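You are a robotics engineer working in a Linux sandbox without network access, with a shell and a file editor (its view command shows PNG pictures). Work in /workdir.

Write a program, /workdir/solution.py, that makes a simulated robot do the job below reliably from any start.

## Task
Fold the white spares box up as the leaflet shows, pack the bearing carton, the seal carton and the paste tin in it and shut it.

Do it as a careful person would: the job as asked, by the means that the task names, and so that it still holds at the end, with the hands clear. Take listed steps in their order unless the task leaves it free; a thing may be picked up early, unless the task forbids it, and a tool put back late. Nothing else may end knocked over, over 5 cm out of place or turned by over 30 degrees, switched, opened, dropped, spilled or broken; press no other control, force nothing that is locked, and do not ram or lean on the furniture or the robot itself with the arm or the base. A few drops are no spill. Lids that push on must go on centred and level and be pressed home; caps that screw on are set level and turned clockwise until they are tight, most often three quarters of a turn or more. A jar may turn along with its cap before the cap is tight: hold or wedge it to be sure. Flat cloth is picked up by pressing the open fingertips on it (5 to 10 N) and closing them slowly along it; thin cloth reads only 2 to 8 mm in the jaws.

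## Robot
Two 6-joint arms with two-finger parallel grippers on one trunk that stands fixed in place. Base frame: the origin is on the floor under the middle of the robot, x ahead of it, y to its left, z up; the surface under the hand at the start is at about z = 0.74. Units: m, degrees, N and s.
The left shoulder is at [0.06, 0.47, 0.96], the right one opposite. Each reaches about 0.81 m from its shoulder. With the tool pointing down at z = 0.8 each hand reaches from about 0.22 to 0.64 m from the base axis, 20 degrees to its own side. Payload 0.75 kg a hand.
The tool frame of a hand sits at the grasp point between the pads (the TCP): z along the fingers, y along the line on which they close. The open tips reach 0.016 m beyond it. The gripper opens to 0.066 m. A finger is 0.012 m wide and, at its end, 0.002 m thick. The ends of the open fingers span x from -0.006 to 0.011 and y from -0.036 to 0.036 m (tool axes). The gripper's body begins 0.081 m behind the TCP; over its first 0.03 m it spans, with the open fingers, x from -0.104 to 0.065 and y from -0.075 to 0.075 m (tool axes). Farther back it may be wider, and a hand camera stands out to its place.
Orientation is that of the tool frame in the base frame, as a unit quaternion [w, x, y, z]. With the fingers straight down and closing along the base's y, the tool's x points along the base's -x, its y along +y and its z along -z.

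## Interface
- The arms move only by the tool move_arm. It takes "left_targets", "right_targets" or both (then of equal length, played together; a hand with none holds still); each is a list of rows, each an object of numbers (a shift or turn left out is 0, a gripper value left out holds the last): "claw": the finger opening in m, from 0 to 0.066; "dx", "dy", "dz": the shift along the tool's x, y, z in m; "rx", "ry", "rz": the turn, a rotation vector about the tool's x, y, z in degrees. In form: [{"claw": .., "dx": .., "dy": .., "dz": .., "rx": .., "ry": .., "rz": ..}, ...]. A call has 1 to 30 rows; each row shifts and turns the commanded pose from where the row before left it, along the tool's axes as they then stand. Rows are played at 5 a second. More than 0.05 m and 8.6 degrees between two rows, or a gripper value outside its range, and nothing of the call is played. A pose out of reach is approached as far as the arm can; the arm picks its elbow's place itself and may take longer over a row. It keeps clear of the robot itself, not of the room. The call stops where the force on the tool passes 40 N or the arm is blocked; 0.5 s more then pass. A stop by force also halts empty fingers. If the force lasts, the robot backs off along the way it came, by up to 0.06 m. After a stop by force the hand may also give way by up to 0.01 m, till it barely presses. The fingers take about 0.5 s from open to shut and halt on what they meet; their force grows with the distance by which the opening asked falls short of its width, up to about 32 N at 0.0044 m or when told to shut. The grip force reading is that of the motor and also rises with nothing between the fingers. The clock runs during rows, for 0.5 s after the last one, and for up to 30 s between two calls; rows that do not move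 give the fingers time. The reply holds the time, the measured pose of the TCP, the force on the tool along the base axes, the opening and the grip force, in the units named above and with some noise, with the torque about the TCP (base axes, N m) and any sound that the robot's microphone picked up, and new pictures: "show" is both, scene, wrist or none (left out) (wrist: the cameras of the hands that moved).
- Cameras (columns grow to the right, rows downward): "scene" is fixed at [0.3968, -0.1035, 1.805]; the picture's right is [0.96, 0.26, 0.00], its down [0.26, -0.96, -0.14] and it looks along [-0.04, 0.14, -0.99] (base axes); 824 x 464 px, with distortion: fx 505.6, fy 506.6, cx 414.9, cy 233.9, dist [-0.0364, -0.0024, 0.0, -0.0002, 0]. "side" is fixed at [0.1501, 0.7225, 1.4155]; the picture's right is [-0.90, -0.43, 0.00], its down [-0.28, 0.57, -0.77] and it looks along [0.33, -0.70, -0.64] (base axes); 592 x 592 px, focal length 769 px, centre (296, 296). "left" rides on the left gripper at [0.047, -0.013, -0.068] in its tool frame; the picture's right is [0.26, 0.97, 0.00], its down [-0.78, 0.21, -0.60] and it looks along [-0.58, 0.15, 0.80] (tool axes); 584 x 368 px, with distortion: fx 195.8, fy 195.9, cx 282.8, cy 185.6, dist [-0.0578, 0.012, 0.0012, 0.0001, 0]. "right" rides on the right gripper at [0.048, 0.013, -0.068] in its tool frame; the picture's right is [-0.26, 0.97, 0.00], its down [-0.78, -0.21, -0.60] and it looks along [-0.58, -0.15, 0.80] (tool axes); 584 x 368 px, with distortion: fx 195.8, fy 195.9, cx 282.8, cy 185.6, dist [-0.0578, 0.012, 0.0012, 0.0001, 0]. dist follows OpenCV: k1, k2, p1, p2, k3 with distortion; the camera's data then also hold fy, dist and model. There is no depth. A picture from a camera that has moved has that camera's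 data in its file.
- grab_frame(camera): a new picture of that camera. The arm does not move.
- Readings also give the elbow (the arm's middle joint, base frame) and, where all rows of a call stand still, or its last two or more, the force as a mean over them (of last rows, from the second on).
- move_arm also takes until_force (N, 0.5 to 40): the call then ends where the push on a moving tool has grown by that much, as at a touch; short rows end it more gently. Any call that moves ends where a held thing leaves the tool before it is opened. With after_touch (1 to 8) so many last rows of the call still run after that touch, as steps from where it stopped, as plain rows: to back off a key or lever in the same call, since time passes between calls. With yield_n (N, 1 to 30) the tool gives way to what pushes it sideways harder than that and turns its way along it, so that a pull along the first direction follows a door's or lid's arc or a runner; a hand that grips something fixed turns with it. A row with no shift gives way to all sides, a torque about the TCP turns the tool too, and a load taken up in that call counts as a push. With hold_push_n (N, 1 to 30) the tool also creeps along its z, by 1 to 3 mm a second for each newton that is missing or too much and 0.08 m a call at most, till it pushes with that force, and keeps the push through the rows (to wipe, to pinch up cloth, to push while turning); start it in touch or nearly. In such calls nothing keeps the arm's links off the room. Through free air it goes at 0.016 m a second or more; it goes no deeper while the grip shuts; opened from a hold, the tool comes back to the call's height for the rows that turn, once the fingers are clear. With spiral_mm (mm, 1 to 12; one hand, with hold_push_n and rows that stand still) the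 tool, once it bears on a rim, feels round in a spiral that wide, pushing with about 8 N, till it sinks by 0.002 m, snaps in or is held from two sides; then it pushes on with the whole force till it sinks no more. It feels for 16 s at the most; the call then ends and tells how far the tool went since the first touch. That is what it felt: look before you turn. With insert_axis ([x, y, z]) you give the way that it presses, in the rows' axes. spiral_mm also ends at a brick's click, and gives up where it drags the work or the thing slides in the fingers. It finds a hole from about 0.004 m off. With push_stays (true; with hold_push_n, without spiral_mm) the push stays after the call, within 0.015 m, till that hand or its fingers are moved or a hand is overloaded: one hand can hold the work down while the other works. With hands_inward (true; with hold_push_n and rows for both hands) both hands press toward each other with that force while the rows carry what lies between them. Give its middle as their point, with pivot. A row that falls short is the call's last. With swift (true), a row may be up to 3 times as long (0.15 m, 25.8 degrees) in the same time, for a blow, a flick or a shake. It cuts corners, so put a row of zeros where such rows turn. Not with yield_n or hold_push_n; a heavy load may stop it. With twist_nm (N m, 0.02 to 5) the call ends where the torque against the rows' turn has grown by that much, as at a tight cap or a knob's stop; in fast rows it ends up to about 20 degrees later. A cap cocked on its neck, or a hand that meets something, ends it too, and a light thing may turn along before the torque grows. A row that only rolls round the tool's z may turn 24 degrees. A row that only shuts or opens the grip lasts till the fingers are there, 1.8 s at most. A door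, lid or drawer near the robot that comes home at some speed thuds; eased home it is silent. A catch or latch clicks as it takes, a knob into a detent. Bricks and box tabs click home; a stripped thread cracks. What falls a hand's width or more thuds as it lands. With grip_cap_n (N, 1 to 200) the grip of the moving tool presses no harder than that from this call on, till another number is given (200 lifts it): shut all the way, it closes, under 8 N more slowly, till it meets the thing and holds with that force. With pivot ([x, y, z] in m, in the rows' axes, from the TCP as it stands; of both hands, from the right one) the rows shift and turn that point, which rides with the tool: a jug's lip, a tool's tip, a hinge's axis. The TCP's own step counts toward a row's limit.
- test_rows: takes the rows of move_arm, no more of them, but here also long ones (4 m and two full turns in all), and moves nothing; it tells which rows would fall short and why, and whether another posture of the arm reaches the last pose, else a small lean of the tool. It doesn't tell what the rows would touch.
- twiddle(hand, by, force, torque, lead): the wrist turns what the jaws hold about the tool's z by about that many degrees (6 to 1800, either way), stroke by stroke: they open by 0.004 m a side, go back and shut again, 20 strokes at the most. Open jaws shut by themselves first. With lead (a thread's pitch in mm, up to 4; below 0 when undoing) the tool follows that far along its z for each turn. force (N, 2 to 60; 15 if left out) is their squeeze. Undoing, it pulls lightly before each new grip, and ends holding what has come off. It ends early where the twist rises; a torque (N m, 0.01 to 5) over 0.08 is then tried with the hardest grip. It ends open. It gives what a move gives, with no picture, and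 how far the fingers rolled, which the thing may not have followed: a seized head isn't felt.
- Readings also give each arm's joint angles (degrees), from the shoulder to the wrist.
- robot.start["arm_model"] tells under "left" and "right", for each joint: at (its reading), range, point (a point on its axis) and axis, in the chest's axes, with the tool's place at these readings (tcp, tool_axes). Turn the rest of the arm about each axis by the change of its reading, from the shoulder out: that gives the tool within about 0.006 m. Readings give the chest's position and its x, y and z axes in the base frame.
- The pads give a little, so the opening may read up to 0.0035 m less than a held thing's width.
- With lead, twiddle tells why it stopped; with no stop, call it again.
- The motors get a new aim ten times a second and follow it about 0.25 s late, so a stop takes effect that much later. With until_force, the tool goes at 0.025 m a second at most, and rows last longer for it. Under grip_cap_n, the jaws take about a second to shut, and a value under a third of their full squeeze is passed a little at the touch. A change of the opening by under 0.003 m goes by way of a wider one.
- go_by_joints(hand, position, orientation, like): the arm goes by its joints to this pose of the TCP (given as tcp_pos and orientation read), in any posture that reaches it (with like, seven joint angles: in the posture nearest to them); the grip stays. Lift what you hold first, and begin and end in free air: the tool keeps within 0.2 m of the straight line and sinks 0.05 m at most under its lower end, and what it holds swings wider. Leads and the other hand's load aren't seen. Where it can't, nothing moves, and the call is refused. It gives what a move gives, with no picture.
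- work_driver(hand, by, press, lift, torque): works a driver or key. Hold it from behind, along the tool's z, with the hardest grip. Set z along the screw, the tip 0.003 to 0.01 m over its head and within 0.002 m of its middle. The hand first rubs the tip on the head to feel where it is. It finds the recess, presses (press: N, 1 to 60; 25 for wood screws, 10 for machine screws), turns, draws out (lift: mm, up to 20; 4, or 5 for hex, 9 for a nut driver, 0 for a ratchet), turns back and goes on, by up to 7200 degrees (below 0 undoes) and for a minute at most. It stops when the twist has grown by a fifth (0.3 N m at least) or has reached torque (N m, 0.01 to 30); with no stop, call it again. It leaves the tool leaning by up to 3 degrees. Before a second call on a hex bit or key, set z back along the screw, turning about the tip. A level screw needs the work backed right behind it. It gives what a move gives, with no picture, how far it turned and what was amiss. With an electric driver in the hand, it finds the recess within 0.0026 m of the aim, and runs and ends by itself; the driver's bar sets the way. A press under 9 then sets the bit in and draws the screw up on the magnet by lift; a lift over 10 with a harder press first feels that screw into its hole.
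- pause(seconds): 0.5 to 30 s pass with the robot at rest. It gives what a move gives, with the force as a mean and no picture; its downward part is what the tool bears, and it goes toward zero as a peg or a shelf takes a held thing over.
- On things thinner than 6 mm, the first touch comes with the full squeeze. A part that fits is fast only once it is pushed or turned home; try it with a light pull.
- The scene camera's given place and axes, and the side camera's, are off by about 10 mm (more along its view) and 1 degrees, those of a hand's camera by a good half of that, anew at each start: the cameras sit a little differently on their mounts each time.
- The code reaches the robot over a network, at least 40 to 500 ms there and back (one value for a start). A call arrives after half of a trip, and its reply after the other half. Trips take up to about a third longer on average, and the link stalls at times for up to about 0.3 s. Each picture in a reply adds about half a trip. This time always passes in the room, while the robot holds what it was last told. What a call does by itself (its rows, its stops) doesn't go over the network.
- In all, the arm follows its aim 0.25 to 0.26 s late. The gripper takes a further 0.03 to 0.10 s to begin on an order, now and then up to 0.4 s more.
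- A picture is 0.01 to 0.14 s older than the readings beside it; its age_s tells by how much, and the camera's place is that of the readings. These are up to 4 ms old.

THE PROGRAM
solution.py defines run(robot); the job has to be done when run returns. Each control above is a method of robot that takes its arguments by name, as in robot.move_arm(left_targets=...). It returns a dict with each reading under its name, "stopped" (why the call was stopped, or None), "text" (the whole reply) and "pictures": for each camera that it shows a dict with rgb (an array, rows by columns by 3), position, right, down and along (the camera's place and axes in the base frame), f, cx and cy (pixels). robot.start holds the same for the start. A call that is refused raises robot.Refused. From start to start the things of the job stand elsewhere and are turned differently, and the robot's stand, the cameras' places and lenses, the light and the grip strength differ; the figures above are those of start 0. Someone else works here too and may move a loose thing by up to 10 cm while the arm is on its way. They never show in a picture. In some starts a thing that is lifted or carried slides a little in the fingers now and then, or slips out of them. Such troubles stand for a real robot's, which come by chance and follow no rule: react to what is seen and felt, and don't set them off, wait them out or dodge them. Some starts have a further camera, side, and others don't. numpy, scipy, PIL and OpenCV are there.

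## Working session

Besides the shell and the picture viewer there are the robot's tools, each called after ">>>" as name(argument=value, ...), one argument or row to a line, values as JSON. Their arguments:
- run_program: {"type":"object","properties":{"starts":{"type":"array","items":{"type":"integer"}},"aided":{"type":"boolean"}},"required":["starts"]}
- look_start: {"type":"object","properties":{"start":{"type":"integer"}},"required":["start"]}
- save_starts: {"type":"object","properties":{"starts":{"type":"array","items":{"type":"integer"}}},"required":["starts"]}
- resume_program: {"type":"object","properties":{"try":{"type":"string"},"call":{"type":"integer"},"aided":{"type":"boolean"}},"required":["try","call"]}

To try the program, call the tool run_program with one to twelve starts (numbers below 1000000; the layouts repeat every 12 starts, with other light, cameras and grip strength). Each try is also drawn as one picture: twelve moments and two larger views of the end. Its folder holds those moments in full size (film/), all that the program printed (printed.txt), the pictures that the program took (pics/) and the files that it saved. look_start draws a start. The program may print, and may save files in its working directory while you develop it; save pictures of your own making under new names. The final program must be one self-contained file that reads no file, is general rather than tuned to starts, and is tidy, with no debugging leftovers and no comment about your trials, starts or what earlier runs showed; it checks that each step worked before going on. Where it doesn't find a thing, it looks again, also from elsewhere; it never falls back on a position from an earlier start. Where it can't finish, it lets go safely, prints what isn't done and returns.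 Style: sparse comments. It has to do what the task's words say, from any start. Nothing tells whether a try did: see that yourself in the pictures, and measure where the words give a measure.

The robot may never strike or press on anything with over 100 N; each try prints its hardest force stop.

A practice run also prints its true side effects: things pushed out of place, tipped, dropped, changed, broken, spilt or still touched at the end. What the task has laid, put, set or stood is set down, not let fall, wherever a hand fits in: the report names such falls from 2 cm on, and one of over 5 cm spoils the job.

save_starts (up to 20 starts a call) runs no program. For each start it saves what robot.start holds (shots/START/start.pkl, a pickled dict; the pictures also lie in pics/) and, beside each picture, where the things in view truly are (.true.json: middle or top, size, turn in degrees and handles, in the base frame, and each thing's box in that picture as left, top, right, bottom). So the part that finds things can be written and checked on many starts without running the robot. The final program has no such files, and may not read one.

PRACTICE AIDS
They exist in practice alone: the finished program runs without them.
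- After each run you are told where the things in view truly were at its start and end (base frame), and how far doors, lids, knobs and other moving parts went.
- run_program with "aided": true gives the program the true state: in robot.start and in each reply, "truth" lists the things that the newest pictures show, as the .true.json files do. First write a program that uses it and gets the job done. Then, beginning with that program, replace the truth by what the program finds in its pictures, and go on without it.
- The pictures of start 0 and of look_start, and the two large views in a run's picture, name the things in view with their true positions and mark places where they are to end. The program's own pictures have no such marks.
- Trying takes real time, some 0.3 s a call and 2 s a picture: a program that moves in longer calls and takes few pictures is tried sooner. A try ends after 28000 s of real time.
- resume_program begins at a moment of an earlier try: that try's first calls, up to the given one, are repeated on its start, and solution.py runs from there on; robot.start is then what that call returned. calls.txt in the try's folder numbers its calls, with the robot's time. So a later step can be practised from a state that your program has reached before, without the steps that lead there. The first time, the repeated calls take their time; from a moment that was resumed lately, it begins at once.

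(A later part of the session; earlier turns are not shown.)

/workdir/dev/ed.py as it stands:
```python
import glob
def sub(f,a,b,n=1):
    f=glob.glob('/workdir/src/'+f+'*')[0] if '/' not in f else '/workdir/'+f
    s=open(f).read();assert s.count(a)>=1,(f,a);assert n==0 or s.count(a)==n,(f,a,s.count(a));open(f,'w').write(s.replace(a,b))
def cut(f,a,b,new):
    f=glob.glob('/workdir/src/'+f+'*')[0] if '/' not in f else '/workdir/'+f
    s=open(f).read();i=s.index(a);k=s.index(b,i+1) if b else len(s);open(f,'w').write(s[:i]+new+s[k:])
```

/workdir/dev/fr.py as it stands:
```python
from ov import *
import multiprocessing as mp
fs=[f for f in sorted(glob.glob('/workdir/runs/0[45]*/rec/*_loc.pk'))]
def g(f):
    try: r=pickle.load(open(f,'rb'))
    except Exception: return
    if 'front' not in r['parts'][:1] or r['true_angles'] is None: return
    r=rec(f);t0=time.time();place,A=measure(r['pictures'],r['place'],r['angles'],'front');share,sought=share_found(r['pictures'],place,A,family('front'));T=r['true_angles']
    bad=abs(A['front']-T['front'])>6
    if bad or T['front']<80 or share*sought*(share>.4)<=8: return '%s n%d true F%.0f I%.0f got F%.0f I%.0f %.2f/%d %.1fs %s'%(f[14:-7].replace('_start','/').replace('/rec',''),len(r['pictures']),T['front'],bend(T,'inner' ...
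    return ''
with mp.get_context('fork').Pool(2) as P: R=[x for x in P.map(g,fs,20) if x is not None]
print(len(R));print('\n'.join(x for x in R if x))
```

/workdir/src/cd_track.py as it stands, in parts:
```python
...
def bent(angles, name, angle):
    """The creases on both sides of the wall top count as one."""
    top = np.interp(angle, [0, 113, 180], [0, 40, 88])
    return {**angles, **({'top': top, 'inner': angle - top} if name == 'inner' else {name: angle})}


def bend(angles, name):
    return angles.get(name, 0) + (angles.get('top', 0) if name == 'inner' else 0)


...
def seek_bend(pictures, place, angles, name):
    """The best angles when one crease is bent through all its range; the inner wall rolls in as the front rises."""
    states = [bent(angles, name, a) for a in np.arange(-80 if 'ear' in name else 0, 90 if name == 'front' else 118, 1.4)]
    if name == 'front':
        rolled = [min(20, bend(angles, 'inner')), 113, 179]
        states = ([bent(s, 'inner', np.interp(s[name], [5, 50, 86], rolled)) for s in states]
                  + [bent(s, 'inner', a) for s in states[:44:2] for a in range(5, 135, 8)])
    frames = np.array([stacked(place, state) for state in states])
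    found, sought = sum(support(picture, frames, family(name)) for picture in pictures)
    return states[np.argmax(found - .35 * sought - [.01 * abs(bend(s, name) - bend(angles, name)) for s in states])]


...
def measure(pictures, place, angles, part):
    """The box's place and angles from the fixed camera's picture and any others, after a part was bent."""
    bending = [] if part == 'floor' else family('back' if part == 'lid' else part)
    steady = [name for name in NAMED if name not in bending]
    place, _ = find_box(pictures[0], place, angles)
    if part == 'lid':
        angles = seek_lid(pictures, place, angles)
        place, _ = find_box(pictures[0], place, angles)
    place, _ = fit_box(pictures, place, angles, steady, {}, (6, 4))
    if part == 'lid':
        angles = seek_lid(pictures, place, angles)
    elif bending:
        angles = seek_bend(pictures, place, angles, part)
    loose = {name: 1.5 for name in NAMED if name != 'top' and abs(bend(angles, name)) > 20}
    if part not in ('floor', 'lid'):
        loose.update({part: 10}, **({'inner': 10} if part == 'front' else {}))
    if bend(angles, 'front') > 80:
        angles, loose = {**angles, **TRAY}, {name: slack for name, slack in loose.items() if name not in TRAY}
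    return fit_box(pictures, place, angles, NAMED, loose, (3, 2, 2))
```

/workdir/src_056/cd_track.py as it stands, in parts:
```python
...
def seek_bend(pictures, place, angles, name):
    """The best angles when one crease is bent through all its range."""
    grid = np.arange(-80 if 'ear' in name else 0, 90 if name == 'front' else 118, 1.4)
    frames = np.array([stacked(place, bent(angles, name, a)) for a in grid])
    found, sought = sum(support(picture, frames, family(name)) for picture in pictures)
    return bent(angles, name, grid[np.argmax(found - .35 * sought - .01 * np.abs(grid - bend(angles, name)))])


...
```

```bash
cd /workdir && sed -i "s/'BAD'\*bad/'BAD'*bool(bad)/" dev/fr.py && timeout 550 dev/py dev/fr.py
```

```text
119
048/14/0509 n2 true F52 I100 got F53 I100 0.81/128 0.8s 
048/18/0473 n2 true F90 I179 got F90 I179 0.37/18 0.7s 
048/19/0551 n2 true F52 I99 got F51 I104 0.89/106 0.6s 
048/19/0602 n2 true F52 I99 got F52 I99 0.70/138 0.6s 
048/19/0655 n2 true F52 I92 got F50 I95 0.87/150 0.6s 
048/20/0721 n2 true F52 I105 got F50 I112 0.86/144 0.5s 
048/20/0789 n2 true F90 I179 got F90 I179 0.38/16 0.6s 
050/60/0521 n2 true F89 I179 got F90 I179 0.37/18 0.6s 
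050/60/0865 n2 true F89 I179 got F90 I179 0.34/19 0.5s 
050/62/0494 n2 true F51 I90 got F48 I94 0.89/97 0.7s 
050/66/0514 n2 true F89 I179 got F90 I179 0.44/17 0.6s 
050/68/1118 n2 true F89 I179 got F90 I179 0.04/17 0.7s 
050/68/1126 n3 true F89 I179 got F90 I179 0.30/31 1.0s 
050/68/1134 n4 true F89 I179 got F90 I179 0.16/55 1.3s 
050/70/0526 n2 true F52 I103 got F51 I109 0.78/79 0.5s 
050/71/0682 n2 true F89 I179 got F90 I179 0.37/19 0.7s 
051/72/0562 n2 true F89 I179 got F90 I179 0.40/18 0.6s 
051/77/0455 n2 true F0 I7 got F2 I3 0.99/126 0.9s 
051/80/1219 n2 true F89 I179 got F90 I179 0.06/16 0.7s 
051/80/1229 n3 true F89 I179 got F90 I179 0.29/23 1.0s 
051/80/1241 n4 true F89 I179 got F90 I179 0.21/33 1.2s 
056/104/0650 n2 true F0 I7 got F3 I2 0.99/116 0.7s 
056/116/0653 n2 true F52 I50 got F53 I47 0.89/114 0.9s 
056/116/0659 n2 true F52 I50 got F54 I47 0.89/118 0.9s 
056/128/0614 n2 true F-0 I4 got F2 I1 0.99/118 0.5s 
056/128/0653 n2 true F50 I24 got F51 I20 0.74/95 0.7s 
056/128/0663 n3 true F50 I24 got F50 I22 0.66/153 0.7s 
056/128/0673 n4 true F50 I24 got F50 I23 0.76/213 1.0s 
056/128/0692 n2 true F50 I24 got F50 I23 0.71/99 0.5s 
056/128/0700 n3 true F50 I24 got F49 I26 0.83/170 0.7s 
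056/128/0710 n4 true F50 I24 got F49 I25 0.80/252 0.9s 
056/128/0728 n2 true F50 I24 got F49 I24 0.72/98 0.5s 
056/128/0736 n3 true F50 I24 got F49 I26 0.83/169 0.8s 
056/128/0746 n4 true F50 I24 got F49 I26 0.75/232 0.9s 
056/128/1158 n2 true F47 I24 got F47 I21 0.68/96 0.8s 
056/128/1168 n3 true F47 I24 got F45 I26 0.75/163 1.0s 
056/128/1180 n4 true F47 I24 got F45 I26 0.59/224 1.3s 
056/131/1070 n2 true F90 I179 got F53 I97 0.36/129 0.4s BAD
056/140/1054 n2 true F89 I179 got F90 I179 0.08/16 0.6s 
056/140/1062 n3 true F89 I179 got F90 I179 0.27/31 1.0s 
056/140/1074 n4 true F89 I179 got F90 I179 0.23/42 1.5s 
056/143/1093 n2 true F90 I179 got F90 I179 0.29/17 0.7s 
056/143/1101 n3 true F90 I179 got F90 I179 0.39/32 1.0s 
056/143/1109 n4 true F90 I179 got F90 I179 0.35/67 1.1s 
056/152/0612 n2 true F-0 I6 got F3 I1 0.99/111 0.7s 
056/155/0671 n2 true F89 I179 got F90 I179 0.39/19 0.7s 
056/155/1050 n2 true F90 I179 got F90 I179 0.10/18 0.6s 
056/155/1058 n3 true F90 I179 got F90 I179 0.27/32 1.0s 
056/155/1070 n4 true F90 I179 got F90 I179 0.23/42 1.0s 
```

```bash
cd /workdir && dev/py - <<'EOF'
from ed import *
cut('cd_',"    states = [bent(angles, name, a) for a in np.arange(-80","    if name == 'front':\n        rolled","""    grid = np.arange(-80 if 'ear' in name else 0, 90 if name == 'front' else 118, 1.4)
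    states, doubt = [bent(angles, name, a) for a in grid], .35
""")
sub('cd_',"        rolled = [min(20, bend(angles, 'inner')), 113, 179]\n","        rolled, doubt = [min(20, bend(angles, 'inner')), 113, 179], .47\n")
sub('cd_',"found - .35 * sought - [","found - doubt * sought - [")
sub('cd_',"""    if part not in ('floor', 'lid'):
        loose.update({part: 10}, **({'inner': 10} if part == 'front' else {}))
""","""    loose.update({name: 10 for name in {'floor': [], 'lid': [], 'front': ['front', 'inner']}.get(part, [part])})
""")
EOF
timeout 250 dev/py dev/fr.py | grep -E 'BAD|^[0-9]+$|true F[0-7-]' | awk '{print $1,$4,$5,$7,$8,$11}' | tr '\n' ';'; MAP=1 dev/dryall 056 131 104; dev/dryall 050 63 67; rm -rf src_057; cp -r src src_057
```

```text
119     ;048/14/0509 F52 I100 F53 I100 ;048/19/0551 F52 I99 F51 I104 ;048/19/0602 F52 I99 F52 I99 ;048/19/0655 F52 I92 F50 I95 ;048/20/0721 F52 I105 F48 I118 ;050/62/0494 F51 I90 F48 I94 ;050/70/0526 F52 I103 F51 I109 ;051/77/0455 F0 I7 F2 I3 ;056/104/0650 F0 I7 F3 I2 ;056/116/0653 F52 I50 F53 I47 ;056/116/0659 F52 I50 F54 I47 ;056/128/0614 F-0 I4 F2 I1 ;056/128/0653 F50 I24 F51 I20 ;056/128/0663 F50 I24 F50 I22 ;056/128/0673 F50 I24 F50 I23 ;056/128/0692 F50 I24 F50 I23 ;056/128/0700 F50 I24 F49 I26 ;056/128/0710 F50 I24 F49 I25 ;056/128/0728 F50 I24 F49 I24 ;056/128/0736 F50 I24 F49 I26 ;056/128/0746 F50 I24 F49 I26 ;056/128/1158 F47 I24 F47 I21 ;056/128/1168 F47 I24 F45 I26 ;056/128/1180 F47 I24 F45 I26 ;056/152/0612 F-0 I6 F3 I1 ;== 131
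5 bearing R 499,23,209 384,-598,239 32 20;34 seal R 369,-52,213 608,-54,243 48 20;99 slide R 370,-160,-29;190 slide R 375,-185,-23;349 slide R 366,-160,-29;401 slide R 410,-140,-15;644 seal R 608,-54,243 560,-246,243 40 40;671 bearing R 384,-598,239 528,-326,239 0 20;768 tin R 633,-157,0 401,-175,255 24 72;795 seal R 560,-246,243 381,-113,165 0 72;823 bearing R 528,-326,239 451,-129,-15 16 73;DONE n=899 t=1786 real=38 cpu=38;
== 104
5 bearing R 464,10,234 640,-262,534 24 40;32 seal R 515,-50,-6 640,-166,24 32 20;58 tin R 378,-26,0 608,-86,30 32 20;123 slide R 390,-170,-20;479 slide R 425,-120,-10;640 tin R 608,-86,30 256,-198,150 40 80;668 seal R 640,-166,24 592,-166,54 32 20;768 tin R 256,-198,150 419,-155,20 0 72;796 seal R 592,-166,54 389,-100,-10 16 81;825 bearing R 640,-262,534 465,-111,170 16 73;DONE n=902 t=1799 real=38 cpu=39;
== 63
49 slide R 405,-35,3;117 slide L 382,-35,3;270 seal L 468,200,174 464,282,174 0 20;292 slide L 405,-25,3;653 tin L 325,275,0 407,-61,243 24 72;680 seal L 464,282,174 364,-8,183 0 73;708 bearing L 563,267,117 436,-2,93 16 73;DONE n=785 t=1609 real=40 cpu=40;
== 67
48 slide R 405,-35,3;112 slide L 382,-25,3;262 slide L 405,-35,3;621 tin L 527,243,0 407,-71,273 24 82;649 seal L 438,228,200 369,-23,183 16 73;677 bearing L 336,281,104 441,-12,273 24 82;DONE n=756 t=1546 real=41 cpu=41;
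```

```bash
cd /workdir && cat solution.py && wc -l src/*.py
```

```text
import sys; sys.path.insert(0,'/workdir/dev')
import h
def run(robot): h.main(robot,cheat=False,full=False)
   105 src/a_geom.py
   164 src/b_arm.py
   102 src/bb_box.py
   246 src/c_see.py
   206 src/cc_scene.py
   216 src/cd_track.py
   130 src/d_move.py
   178 src/e_plan.py
    87 src/ee_watch.py
   293 src/f_fold.py
   115 src/g_lid.py
   196 src/h_pack.py
   290 src/j_job.py
  2328 total
```

>>> run_program(
  starts=[104,116,119,128,131,140,143,152,155,164],
  aided=true,
)

```text
start 104: the program ran to its end; ended at 1841 s after 1001 calls; force stops 1, the hardest at 40 N; side effects: none; picture: runs/057_start104/film.png
truly, at the start (base frame, m): white spares box middle [0.392, -0.271, 0.741], turned 146.0 degrees; bearing carton middle [0.469, 0.014, 0.749], turned -126.0 degrees; white spares box inside top [0.391, -0.273, 0.743], turned 146.0 degrees; seal carton middle [0.519, -0.046, 0.749], turned -6.0 degrees; paste tin middle [0.382, -0.023, 0.749], turned 176.0 degrees; box leaflet middle [0.504, -0.549, 0.873], turned -131.0 degrees; white spares box left side middle [0.485, -0.334, 0.741], turned to 0.0 degrees (shut 90.0, open 0.0); white spares box left back ear middle [0.425, -0.422, 0.741], turned to 0.0 degrees (shut 90.0, open 0.0); white spares box back wall middle [0.332, -0.36, 0.741], turned to -0.0 degrees (shut 90.0, open 0.0); white spares box left front ear middle [0.545, -0.245, 0.741], turned to -0.0 degrees (shut 90.0, open 0.0); white spares box left lid wing middle [0.358, -0.504, 0.741], turned to 0.0 degrees (shut 90.0, open 0.0); white spares box lid middle [0.275, -0.445, 0.741], turned to 0.0 degrees (shut 90.0, open 0.0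); white spares box front wall middle [0.452, -0.182, 0.741], turned to -0.0 degrees (shut 90.0, open 0.0); white spares box wall top middle [0.468, -0.158, 0.741], turned to -0.0 degrees (shut 90.0, open 0.0); white spares box right side middle [0.299, -0.209, 0.741], turned to 0.0 degrees (shut 90.0, open 0.0); white spares box right back ear middle [0.24, -0.297, 0.741], turned to 0.0 degrees (shut 90.0, open 0.0)
truly, at the end (base frame, m): white spares box middle [0.485, -0.121, 0.742], turned 167.0 degrees; bearing carton middle [0.645, -0.26, 0.749], turned 174.0 degrees; white spares box inside top [0.485, -0.123, 0.743], turned 167.0 degrees; seal carton middle [0.646, -0.164, 0.749], turned 24.0 degrees; paste tin middle [0.615, -0.084, 0.749], turned -155.0 degrees; box leaflet middle [0.512, -0.556, 0.873], turned -132.0 degrees; white spares box lid flap middle [0.417, -0.42, 0.742], turned to -0.5 degrees (shut 90.0, open 0.0); white spares box right lid wing middle [0.358, -0.31, 0.761], turned to 90.7 degrees (shut 90.0, open 0.0); white spares box lid middle [0.439, -0.325, 0.742], turned to 0.2 degrees (shut 90.0, open 0.0); white spares box left lid wing middle [0.517, -0.346, 0.761], turned to 93.7 degrees (shut 90.0, open 0.0); white spares box right back ear middle [0.411, -0.184, 0.767], turned to 91.3 degrees (shut 90.0, open 0.0); white spares box back wall middle [0.461, -0.226, 0.742], turned to -0.1 degrees (shut 90.0, open 0.0); white spares box left back ear middle [0.525, -0.21, 0.767], turned to 90.7 degrees (shut 90.0, open 0.0); white spares box right side middle [0.401, -0.102, 0.767], turned to 89.2 degrees (shut 90.0, open 0.0)
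truly, parts that move: white spares box left side turns from 90 (shut) to 0 (open) degrees: 0 at the start, 0 to 162 on the way, 89.3 at the end; white spares box left back ear turns from 90 (shut) to 0 (open) degrees: 0 at the start, -78.9 to 166 on the way, 90.7 at the end; white spares box back wall turns from 90 (shut) to 0 (open) degrees: -0 at the start, -1.3 to 0.6 on the way, -0.1 at the end; white spares box left front ear turns from 90 (shut) to 0 (open) degrees: -0 at the start, -78.9 to 166.4 on the way, 89.6 at the end; white spares box left lid wing turns from 90 (shut) to 0 (open) degrees: 0 at the start, 0 to 170.8 on the way, 93.7 at the end; white spares box lid turns from 90 (shut) to 0 (open) degrees: 0 at the start, -0.4 to 0.2 on the way, 0.2 at the end; white spares box front wall turns from 90 (shut) to 0 (open) degrees: -0 at the start, -3 to 90.6 on the way, 89.4 at the end; white spares box wall top turns from 90 (shut) to 0 (open) degrees: -0 at the start, -0.5 to 90.3 on the way, 89.1 at the end
FAILED fold_lid: a spare is in the way (no arm can move the paste tin) n=1001 t=1840 real=1360 cpu=89 Sn89 Sf89 Efn90 Eff90 Ebn91 Ebf91 F89 T89 I90 Wn91 Wf94

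start 116: the program ran to its end; ended at 2578 s after 1366 calls; force stops 0; side effects: none; picture: runs/057_start116/film.png
truly, at the start (base frame, m): white spares box middle [0.392, -0.271, 0.741], turned 146.0 degrees; bearing carton middle [0.469, 0.014, 0.749], turned -126.0 degrees; white spares box inside top [0.391, -0.273, 0.743], turned 146.0 degrees; seal carton middle [0.519, -0.046, 0.749], turned -6.0 degrees; paste tin middle [0.382, -0.023, 0.749], turned 176.0 degrees; white spares box back wall middle [0.332, -0.36, 0.741], turned to -0.0 degrees (shut 90.0, open 0.0); white spares box right side middle [0.299, -0.209, 0.741], turned to 0.0 degrees (shut 90.0, open 0.0); white spares box left side middle [0.485, -0.334, 0.741], turned to 0.0 degrees (shut 90.0, open 0.0); white spares box front wall middle [0.452, -0.182, 0.741], turned to -0.0 degrees (shut 90.0, open 0.0); white spares box right back ear middle [0.24, -0.297, 0.741], turned to 0.0 degrees (shut 90.0, open 0.0); white spares box left back ear middle [0.425, -0.422, 0.741], turned to 0.0 degrees (shut 90.0, open 0.0); white spares box wall top middle [0.468, -0.158, 0.741], turned to -0.0 degrees (shut 90.0, open 0.0); white spares box right front ear middle [0.359, -0.119, 0.741], turned to -0.0 degrees (shut 90.0, open 0.0); white spares box left front ear middle [0.545, -0.245, 0.741], turned to -0.0 degrees (shut 90.0, open 0.0); white spares box inner wall middle [0.484, -0.135, 0.741], turned to -0.0 degrees (shut 90.0, open 0.0); white spares box lid middle [0.275, -0.445, 0.741], turned to 0.0 degrees (shut 90.0, open 0.0)
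truly, at the end (base frame, m): white spares box middle [0.425, -0.09, 0.741], turned 168.0 degrees; bearing carton middle [0.466, -0.07, 0.752], turned 168.0 degrees; white spares box inside top [0.424, -0.091, 0.743], turned 168.0 degrees; seal carton middle [0.396, -0.059, 0.752], turned -11.0 degrees; paste tin middle [0.42, -0.119, 0.752], turned 165.0 degrees; box leaflet middle [0.507, -0.552, 0.873], turned -131.0 degrees; white spares box back wall middle [0.407, -0.17, 0.767], turned to 87.7 degrees (shut 90.0, open 0.0); white spares box right back ear middle [0.351, -0.154, 0.767], turned to 89.5 degrees (shut 90.0, open 0.0); white spares box left back ear middle [0.465, -0.179, 0.767], turned to 89.5 degrees (shut 90.0, open 0.0); white spares box lid middle [0.423, -0.097, 0.789], turned to 94.7 degrees (shut 90.0, open 0.0)
truly, parts that move: white spares box back wall turns from 90 (shut) to 0 (open) degrees: -0 at the start, -1.2 to 90.5 on the way, 87.7 at the end; white spares box right side turns from 90 (shut) to 0 (open) degrees: 0 at the start, 0 to 158.4 on the way, 89.7 at the end; white spares box left side turns from 90 (shut) to 0 (open) degrees: 0 at the start, 0 to 161.8 on the way, 89.7 at the end; white spares box front wall turns from 90 (shut) to 0 (open) degrees: -0 at the start, -3.4 to 90.6 on the way, 89.4 at the end; white spares box right back ear turns from 90 (shut) to 0 (open) degrees: 0 at the start, -69.8 to 166 on the way, 89.5 at the end; white spares box left back ear turns from 90 (shut) to 0 (open) degrees: 0 at the start, -78.9 to 165.5 on the way, 89.5 at the end; white spares box wall top turns from 90 (shut) to 0 (open) degrees: -0 at the start, -0.5 to 96.4 on the way, 91.1 at the end; white spares box right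 front ear turns from 90 (shut) to 0 (open) degrees: -0 at the start, -61.9 to 165.5 on the way, 89.6 at the end
DONE n=1366 t=2577 real=1936 cpu=178 Sn90 Sf90 Efn90 Eff90 Ebn90 Ebf90 F89 T91 I88 B88 L95 Wn96 Wf95 K85

start 119: the program ran to its end; ended at 2888 s after 1419 calls; force stops 0; side effects: none; picture: runs/057_start119/film.png
truly, at the start (base frame, m): white spares box middle [0.415, -0.267, 0.741], turned 136.0 degrees; bearing carton middle [0.502, 0.026, 0.749], turned -152.0 degrees; white spares box inside top [0.414, -0.268, 0.743], turned 136.0 degrees; seal carton middle [0.371, -0.051, 0.749], turned -148.0 degrees; paste tin middle [0.639, -0.153, 0.749], turned 106.0 degrees; white spares box back wall middle [0.34, -0.343, 0.741], turned to -0.0 degrees (shut 90.0, open 0.0); white spares box right back ear middle [0.26, -0.264, 0.741], turned to 0.0 degrees (shut 90.0, open 0.0); white spares box lid middle [0.269, -0.416, 0.741], turned to 0.0 degrees (shut 90.0, open 0.0); white spares box left back ear middle [0.42, -0.421, 0.741], turned to 0.0 degrees (shut 90.0, open 0.0); white spares box right side middle [0.335, -0.188, 0.741], turned to 0.0 degrees (shut 90.0, open 0.0); white spares box right lid wing middle [0.194, -0.347, 0.741], turned to 0.0 degrees (shut 90.0, open 0.0); white spares box left side middle [0.495, -0.345, 0.741], turned to 0.0 degrees (shut 90.0, open 0.0); white spares box left lid wing middle [0.339, -0.49, 0.741], turned to 0.0 degrees (shut 90.0, open 0.0); white spares box front wall middle [0.49, -0.19, 0.741], turned to -0.0 degrees (shut 90.0, open 0.0); white spares box lid flap middle [0.2, -0.486, 0.741], turned to 0.0 degrees (shut 90.0, open 0.0); white spares box right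 front ear middle [0.41, -0.111, 0.741], turned to -0.0 degrees (shut 90.0, open 0.0)
truly, at the end (base frame, m): white spares box middle [0.438, -0.116, 0.741], turned 170.0 degrees; bearing carton middle [0.414, -0.093, 0.752], turned -10.0 degrees; white spares box inside top [0.438, -0.118, 0.743], turned 170.0 degrees; seal carton middle [0.433, -0.153, 0.752], turned -101.0 degrees; paste tin middle [0.669, -0.207, 0.749], turned 108.0 degrees; white spares box lid flap middle [0.415, -0.249, 0.94], turned to 56.6 degrees (shut 90.0, open 0.0); white spares box lid middle [0.415, -0.249, 0.851], turned to 37.0 degrees (shut 90.0, open 0.0); white spares box right lid wing middle [0.339, -0.217, 0.858], turned to 94.2 degrees (shut 90.0, open 0.0); white spares box left lid wing middle [0.498, -0.245, 0.858], turned to 91.0 degrees (shut 90.0, open 0.0); white spares box back wall middle [0.421, -0.216, 0.759], turned to 41.7 degrees (shut 90.0, open 0.0); box leaflet middle [0.648, -0.481, 0.873], turned -118.0 degrees; white spares box right back ear middle [0.368, -0.183, 0.767], turned to 90.7 degrees (shut 90.0, open 0.0); white spares box left back ear middle [0.482, -0.204, 0.768], turned to 89.6 degrees (shut 90.0, open 0.0); white spares box right side middle [0.353, -0.101, 0.767], turned to 90.5 degrees (shut 90.0, open 0.0); white spares box left side middle [0.524, -0.131, 0.767], turned to 88.9 degrees (shut 90.0, open 0.0)
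truly, parts that move: white spares box back wall turns from 90 (shut) to 0 (open) degrees: -0 at the start, -1.5 to 89.9 on the way, 41.7 at the end; white spares box right back ear turns from 90 (shut) to 0 (open) degrees: 0 at the start, -68.7 to 165.3 on the way, 90.7 at the end; white spares box lid turns from 90 (shut) to 0 (open) degrees: 0 at the start, -0.5 to 73.4 on the way, 37 at the end; white spares box left back ear turns from 90 (shut) to 0 (open) degrees: 0 at the start, -75.6 to 167 on the way, 89.6 at the end; white spares box right side turns from 90 (shut) to 0 (open) degrees: 0 at the start, 0 to 158.1 on the way, 90.5 at the end; white spares box right lid wing turns from 90 (shut) to 0 (open) degrees: 0 at the start, 0 to 169.9 on the way, 94.2 at the end; white spares box left side turns from 90 (shut) to 0 (open) degrees: 0 at the start, 0 to 160.6 on the way, 88.9 at the end; white spares box left lid wing turns from 90 (shut) to 0 (open) degrees: 0 at the start, 0 to 168.3 on the way, 91 at the end
FAILED pack_all: there is no place where the arms can get at the box n=1419 t=2887 real=2130 cpu=191 Sn90 Sf89 Efn90 Eff90 Ebn91 Ebf90 F90 T84 I95 B42 L37 Wn94 Wf91 K57

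start 128: the program ran to its end; ended at 2278 s after 1256 calls; force stops 0; side effects: none; picture: runs/057_start128/film.png
truly, at the start (base frame, m): white spares box middle [0.392, -0.271, 0.741], turned 146.0 degrees; bearing carton middle [0.469, 0.014, 0.749], turned -126.0 degrees; white spares box inside top [0.391, -0.273, 0.743], turned 146.0 degrees; seal carton middle [0.519, -0.046, 0.749], turned -6.0 degrees; paste tin middle [0.382, -0.023, 0.749], turned 176.0 degrees; box leaflet middle [0.504, -0.549, 0.873], turned -131.0 degrees; white spares box left side middle [0.485, -0.334, 0.741], turned to 0.0 degrees (shut 90.0, open 0.0); white spares box left back ear middle [0.425, -0.422, 0.741], turned to 0.0 degrees (shut 90.0, open 0.0); white spares box back wall middle [0.332, -0.36, 0.741], turned to -0.0 degrees (shut 90.0, open 0.0); white spares box left front ear middle [0.545, -0.245, 0.741], turned to -0.0 degrees (shut 90.0, open 0.0); white spares box left lid wing middle [0.358, -0.504, 0.741], turned to 0.0 degrees (shut 90.0, open 0.0); white spares box front wall middle [0.452, -0.182, 0.741], turned to -0.0 degrees (shut 90.0, open 0.0); white spares box lid middle [0.275, -0.445, 0.741], turned to 0.0 degrees (shut 90.0, open 0.0); white spares box wall top middle [0.468, -0.158, 0.741], turned to -0.0 degrees (shut 90.0, open 0.0); white spares box right side middle [0.299, -0.209, 0.741], turned to 0.0 degrees (shut 90.0, open 0.0); white spares box right back ear middle [0.24, -0.297, 0.741], turned to 0.0 degrees (shut 90.0, open 0.0)
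truly, at the end (base frame, m): white spares box middle [0.447, -0.137, 0.741], turned 169.0 degrees; bearing carton middle [0.414, -0.108, 0.752], turned 168.0 degrees; white spares box inside top [0.447, -0.139, 0.743], turned 169.0 degrees; seal carton middle [0.487, -0.129, 0.752], turned -11.0 degrees; paste tin middle [0.44, -0.169, 0.752], turned 105.0 degrees; box leaflet middle [0.511, -0.555, 0.873], turned -132.0 degrees; white spares box right back ear middle [0.375, -0.202, 0.767], turned to 89.9 degrees (shut 90.0, open 0.0); white spares box back wall middle [0.431, -0.218, 0.767], turned to 88.1 degrees (shut 90.0, open 0.0); white spares box left back ear middle [0.489, -0.225, 0.767], turned to 90.0 degrees (shut 90.0, open 0.0); white spares box lid middle [0.446, -0.143, 0.789], turned to 94.3 degrees (shut 90.0, open 0.0); white spares box right lid wing middle [0.366, -0.125, 0.769], turned to 90.9 degrees (shut 90.0, open 0.0); white spares box right side middle [0.362, -0.12, 0.767], turned to 89.6 degrees (shut 90.0, open 0.0); white spares box left lid wing middle [0.525, -0.157, 0.769], turned to 93.8 degrees (shut 90.0, open 0.0); white spares box left side middle [0.532, -0.154, 0.767], turned to 89.6 degrees (shut 90.0, open 0.0)
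truly, parts that move: white spares box left side turns from 90 (shut) to 0 (open) degrees: 0 at the start, 0 to 161.9 on the way, 89.6 at the end; white spares box left back ear turns from 90 (shut) to 0 (open) degrees: 0 at the start, -78.9 to 166.1 on the way, 90 at the end; white spares box back wall turns from 90 (shut) to 0 (open) degrees: -0 at the start, -1.7 to 90.5 on the way, 88.1 at the end; white spares box left front ear turns from 90 (shut) to 0 (open) degrees: -0 at the start, -78.9 to 164.4 on the way, 89.6 at the end; white spares box left lid wing turns from 90 (shut) to 0 (open) degrees: 0 at the start, 0 to 170.3 on the way, 93.8 at the end; white spares box front wall turns from 90 (shut) to 0 (open) degrees: -0 at the start, -5.6 to 90.7 on the way, 89.4 at the end; white spares box lid turns from 90 (shut) to 0 (open) degrees: 0 at the start, -0.5 to 94.3 on the way, 94.3 at the end; white spares box wall top turns from 90 (shut) to 0 (open) degrees: -0 at the start, -0.5 to 90 on the way, 87.9 at the end
DONE n=1256 t=2278 real=1751 cpu=102 Sn90 Sf90 Efn90 Eff90 Ebn90 Ebf90 F89 T88 I91 B88 L94 Wn91 Wf94 K86

start 131: the program ran to its end; ended at 227 s after 107 calls; force stops 0; side effects: drive cap was pushed out of place; drive cap was pushed out of place; picture: runs/057_start131/film.png
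truly, at the start (base frame, m): white spares box middle [0.415, -0.267, 0.741], turned 136.0 degrees; bearing carton middle [0.502, 0.026, 0.749], turned -152.0 degrees; white spares box inside top [0.414, -0.268, 0.743], turned 136.0 degrees; seal carton middle [0.371, -0.051, 0.749], turned -148.0 degrees; paste tin middle [0.639, -0.154, 0.749], turned 106.0 degrees; white spares box right front ear middle [0.41, -0.112, 0.741], turned to -0.0 degrees (shut 90.0, open 0.0); white spares box back wall middle [0.34, -0.343, 0.741], turned to -0.0 degrees (shut 90.0, open 0.0); white spares box right side middle [0.335, -0.188, 0.741], turned to 0.0 degrees (shut 90.0, open 0.0); white spares box right back ear middle [0.26, -0.265, 0.741], turned to 0.0 degrees (shut 90.0, open 0.0); white spares box left side middle [0.495, -0.345, 0.741], turned to 0.0 degrees (shut 90.0, open 0.0); white spares box left back ear middle [0.42, -0.421, 0.741], turned to 0.0 degrees (shut 90.0, open 0.0); white spares box lid middle [0.268, -0.416, 0.741], turned to 0.0 degrees (shut 90.0, open 0.0); white spares box front wall middle [0.49, -0.19, 0.741], turned to -0.0 degrees (shut 90.0, open 0.0); white spares box inner wall middle [0.53, -0.149, 0.741], turned to -0.0 degrees (shut 90.0, open 0.0); white spares box wall top middle [0.51, -0.17, 0.741], turned to -0.0 degrees (shut 90.0, open 0.0); white spares box right lid wing middle [0.194, -0.347, 0.741], turned to 0.0 degrees (shut 90.0, open 0.0)
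truly, at the end (base frame, m): white spares box middle [0.2, -0.569, 0.742], turned 109.0 degrees; bearing carton middle [0.408, -0.609, 0.749], turned -127.0 degrees; white spares box inside top [0.198, -0.57, 0.743], turned 109.0 degrees; seal carton middle [0.371, -0.051, 0.749], turned -148.0 degrees; paste tin middle [0.639, -0.154, 0.749], turned 106.0 degrees; white spares box right side middle [0.163, -0.463, 0.742], turned to -0.0 degrees (shut 90.0, open 0.0); white spares box front wall middle [0.301, -0.534, 0.742], turned to -0.2 degrees (shut 90.0, open 0.0); white spares box right front ear middle [0.264, -0.428, 0.742], turned to 0.0 degrees (shut 90.0, open 0.0); white spares box back wall middle [0.098, -0.605, 0.742], turned to -0.0 degrees (shut 90.0, open 0.0); white spares box wall top middle [0.328, -0.524, 0.742], turned to 0.0 degrees (shut 90.0, open 0.0); white spares box right back ear middle [0.062, -0.499, 0.742], turned to 0.0 degrees (shut 90.0, open 0.0); white spares box left side middle [0.237, -0.675, 0.742], turned to 0.4 degrees (shut 90.0, open 0.0); white spares box inner wall middle [0.355, -0.515, 0.741], turned to 0.1 degrees (shut 90.0, open 0.0); white spares box left front ear middle [0.338, -0.64, 0.742], turned to 0.4 degrees (shut 90.0, open 0.0); white spares box left back ear middle [0.136, -0.71, 0.742], turned to 0.0 degrees (shut 90.0, open 0.0); white spares box lid middle [0.002, -0.638, 0.741], turned to 0.1 degrees (shut 90.0, open 0.0)
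truly, parts that move: white spares box right front ear turns from 90 (shut) to 0 (open) degrees: -0 at the start, -0 to -0 on the way, 0 at the end; white spares box back wall turns from 90 (shut) to 0 (open) degrees: -0 at the start, -0 to -0 on the way, -0 at the end; white spares box right side turns from 90 (shut) to 0 (open) degrees: 0 at the start, 0 to 0 on the way, -0 at the end; white spares box right back ear turns from 90 (shut) to 0 (open) degrees: 0 at the start, 0 to 0 on the way, 0 at the end; white spares box left side turns from 90 (shut) to 0 (open) degrees: 0 at the start, 0 to 0.4 on the way, 0.4 at the end; white spares box left back ear turns from 90 (shut) to 0 (open) degrees: 0 at the start, 0 to 0 on the way, 0 at the end; white spares box lid turns from 90 (shut) to 0 (open) degrees: 0 at the start, 0 to 0.1 on the way, 0.1 at the end; white spares box front wall turns from 90 (shut) to 0 (open) degrees: -0 at the start, -0.2 to -0 on the way, -0.2 at the end
FAILED fold_sides: the box cannot be made out n=107 t=226 real=180 cpu=16

start 140: the program ran to its end; ended at 2587 s after 1328 calls; force stops 0; side effects: none; picture: runs/057_start140/film.png
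truly, at the start (base frame, m): white spares box middle [0.392, -0.271, 0.741], turned 146.0 degrees; bearing carton middle [0.469, 0.014, 0.749], turned -126.0 degrees; white spares box inside top [0.391, -0.273, 0.743], turned 146.0 degrees; seal carton middle [0.519, -0.046, 0.749], turned -6.0 degrees; paste tin middle [0.382, -0.023, 0.749], turned 176.0 degrees; white spares box right front ear middle [0.359, -0.119, 0.741], turned to -0.0 degrees (shut 90.0, open 0.0); white spares box inner wall middle [0.484, -0.135, 0.741], turned to -0.0 degrees (shut 90.0, open 0.0); white spares box wall top middle [0.468, -0.158, 0.741], turned to -0.0 degrees (shut 90.0, open 0.0); white spares box front wall middle [0.452, -0.182, 0.741], turned to -0.0 degrees (shut 90.0, open 0.0); white spares box right side middle [0.299, -0.209, 0.741], turned to 0.0 degrees (shut 90.0, open 0.0); white spares box back wall middle [0.332, -0.36, 0.741], turned to -0.0 degrees (shut 90.0, open 0.0); box leaflet middle [0.504, -0.549, 0.873], turned -131.0 degrees; white spares box left back ear middle [0.425, -0.422, 0.741], turned to 0.0 degrees (shut 90.0, open 0.0); white spares box left side middle [0.485, -0.334, 0.741], turned to 0.0 degrees (shut 90.0, open 0.0); white spares box lid middle [0.275, -0.445, 0.741], turned to 0.0 degrees (shut 90.0, open 0.0); white spares box right back ear middle [0.24, -0.297, 0.741], turned to 0.0 degrees (shut 90.0, open 0.0)
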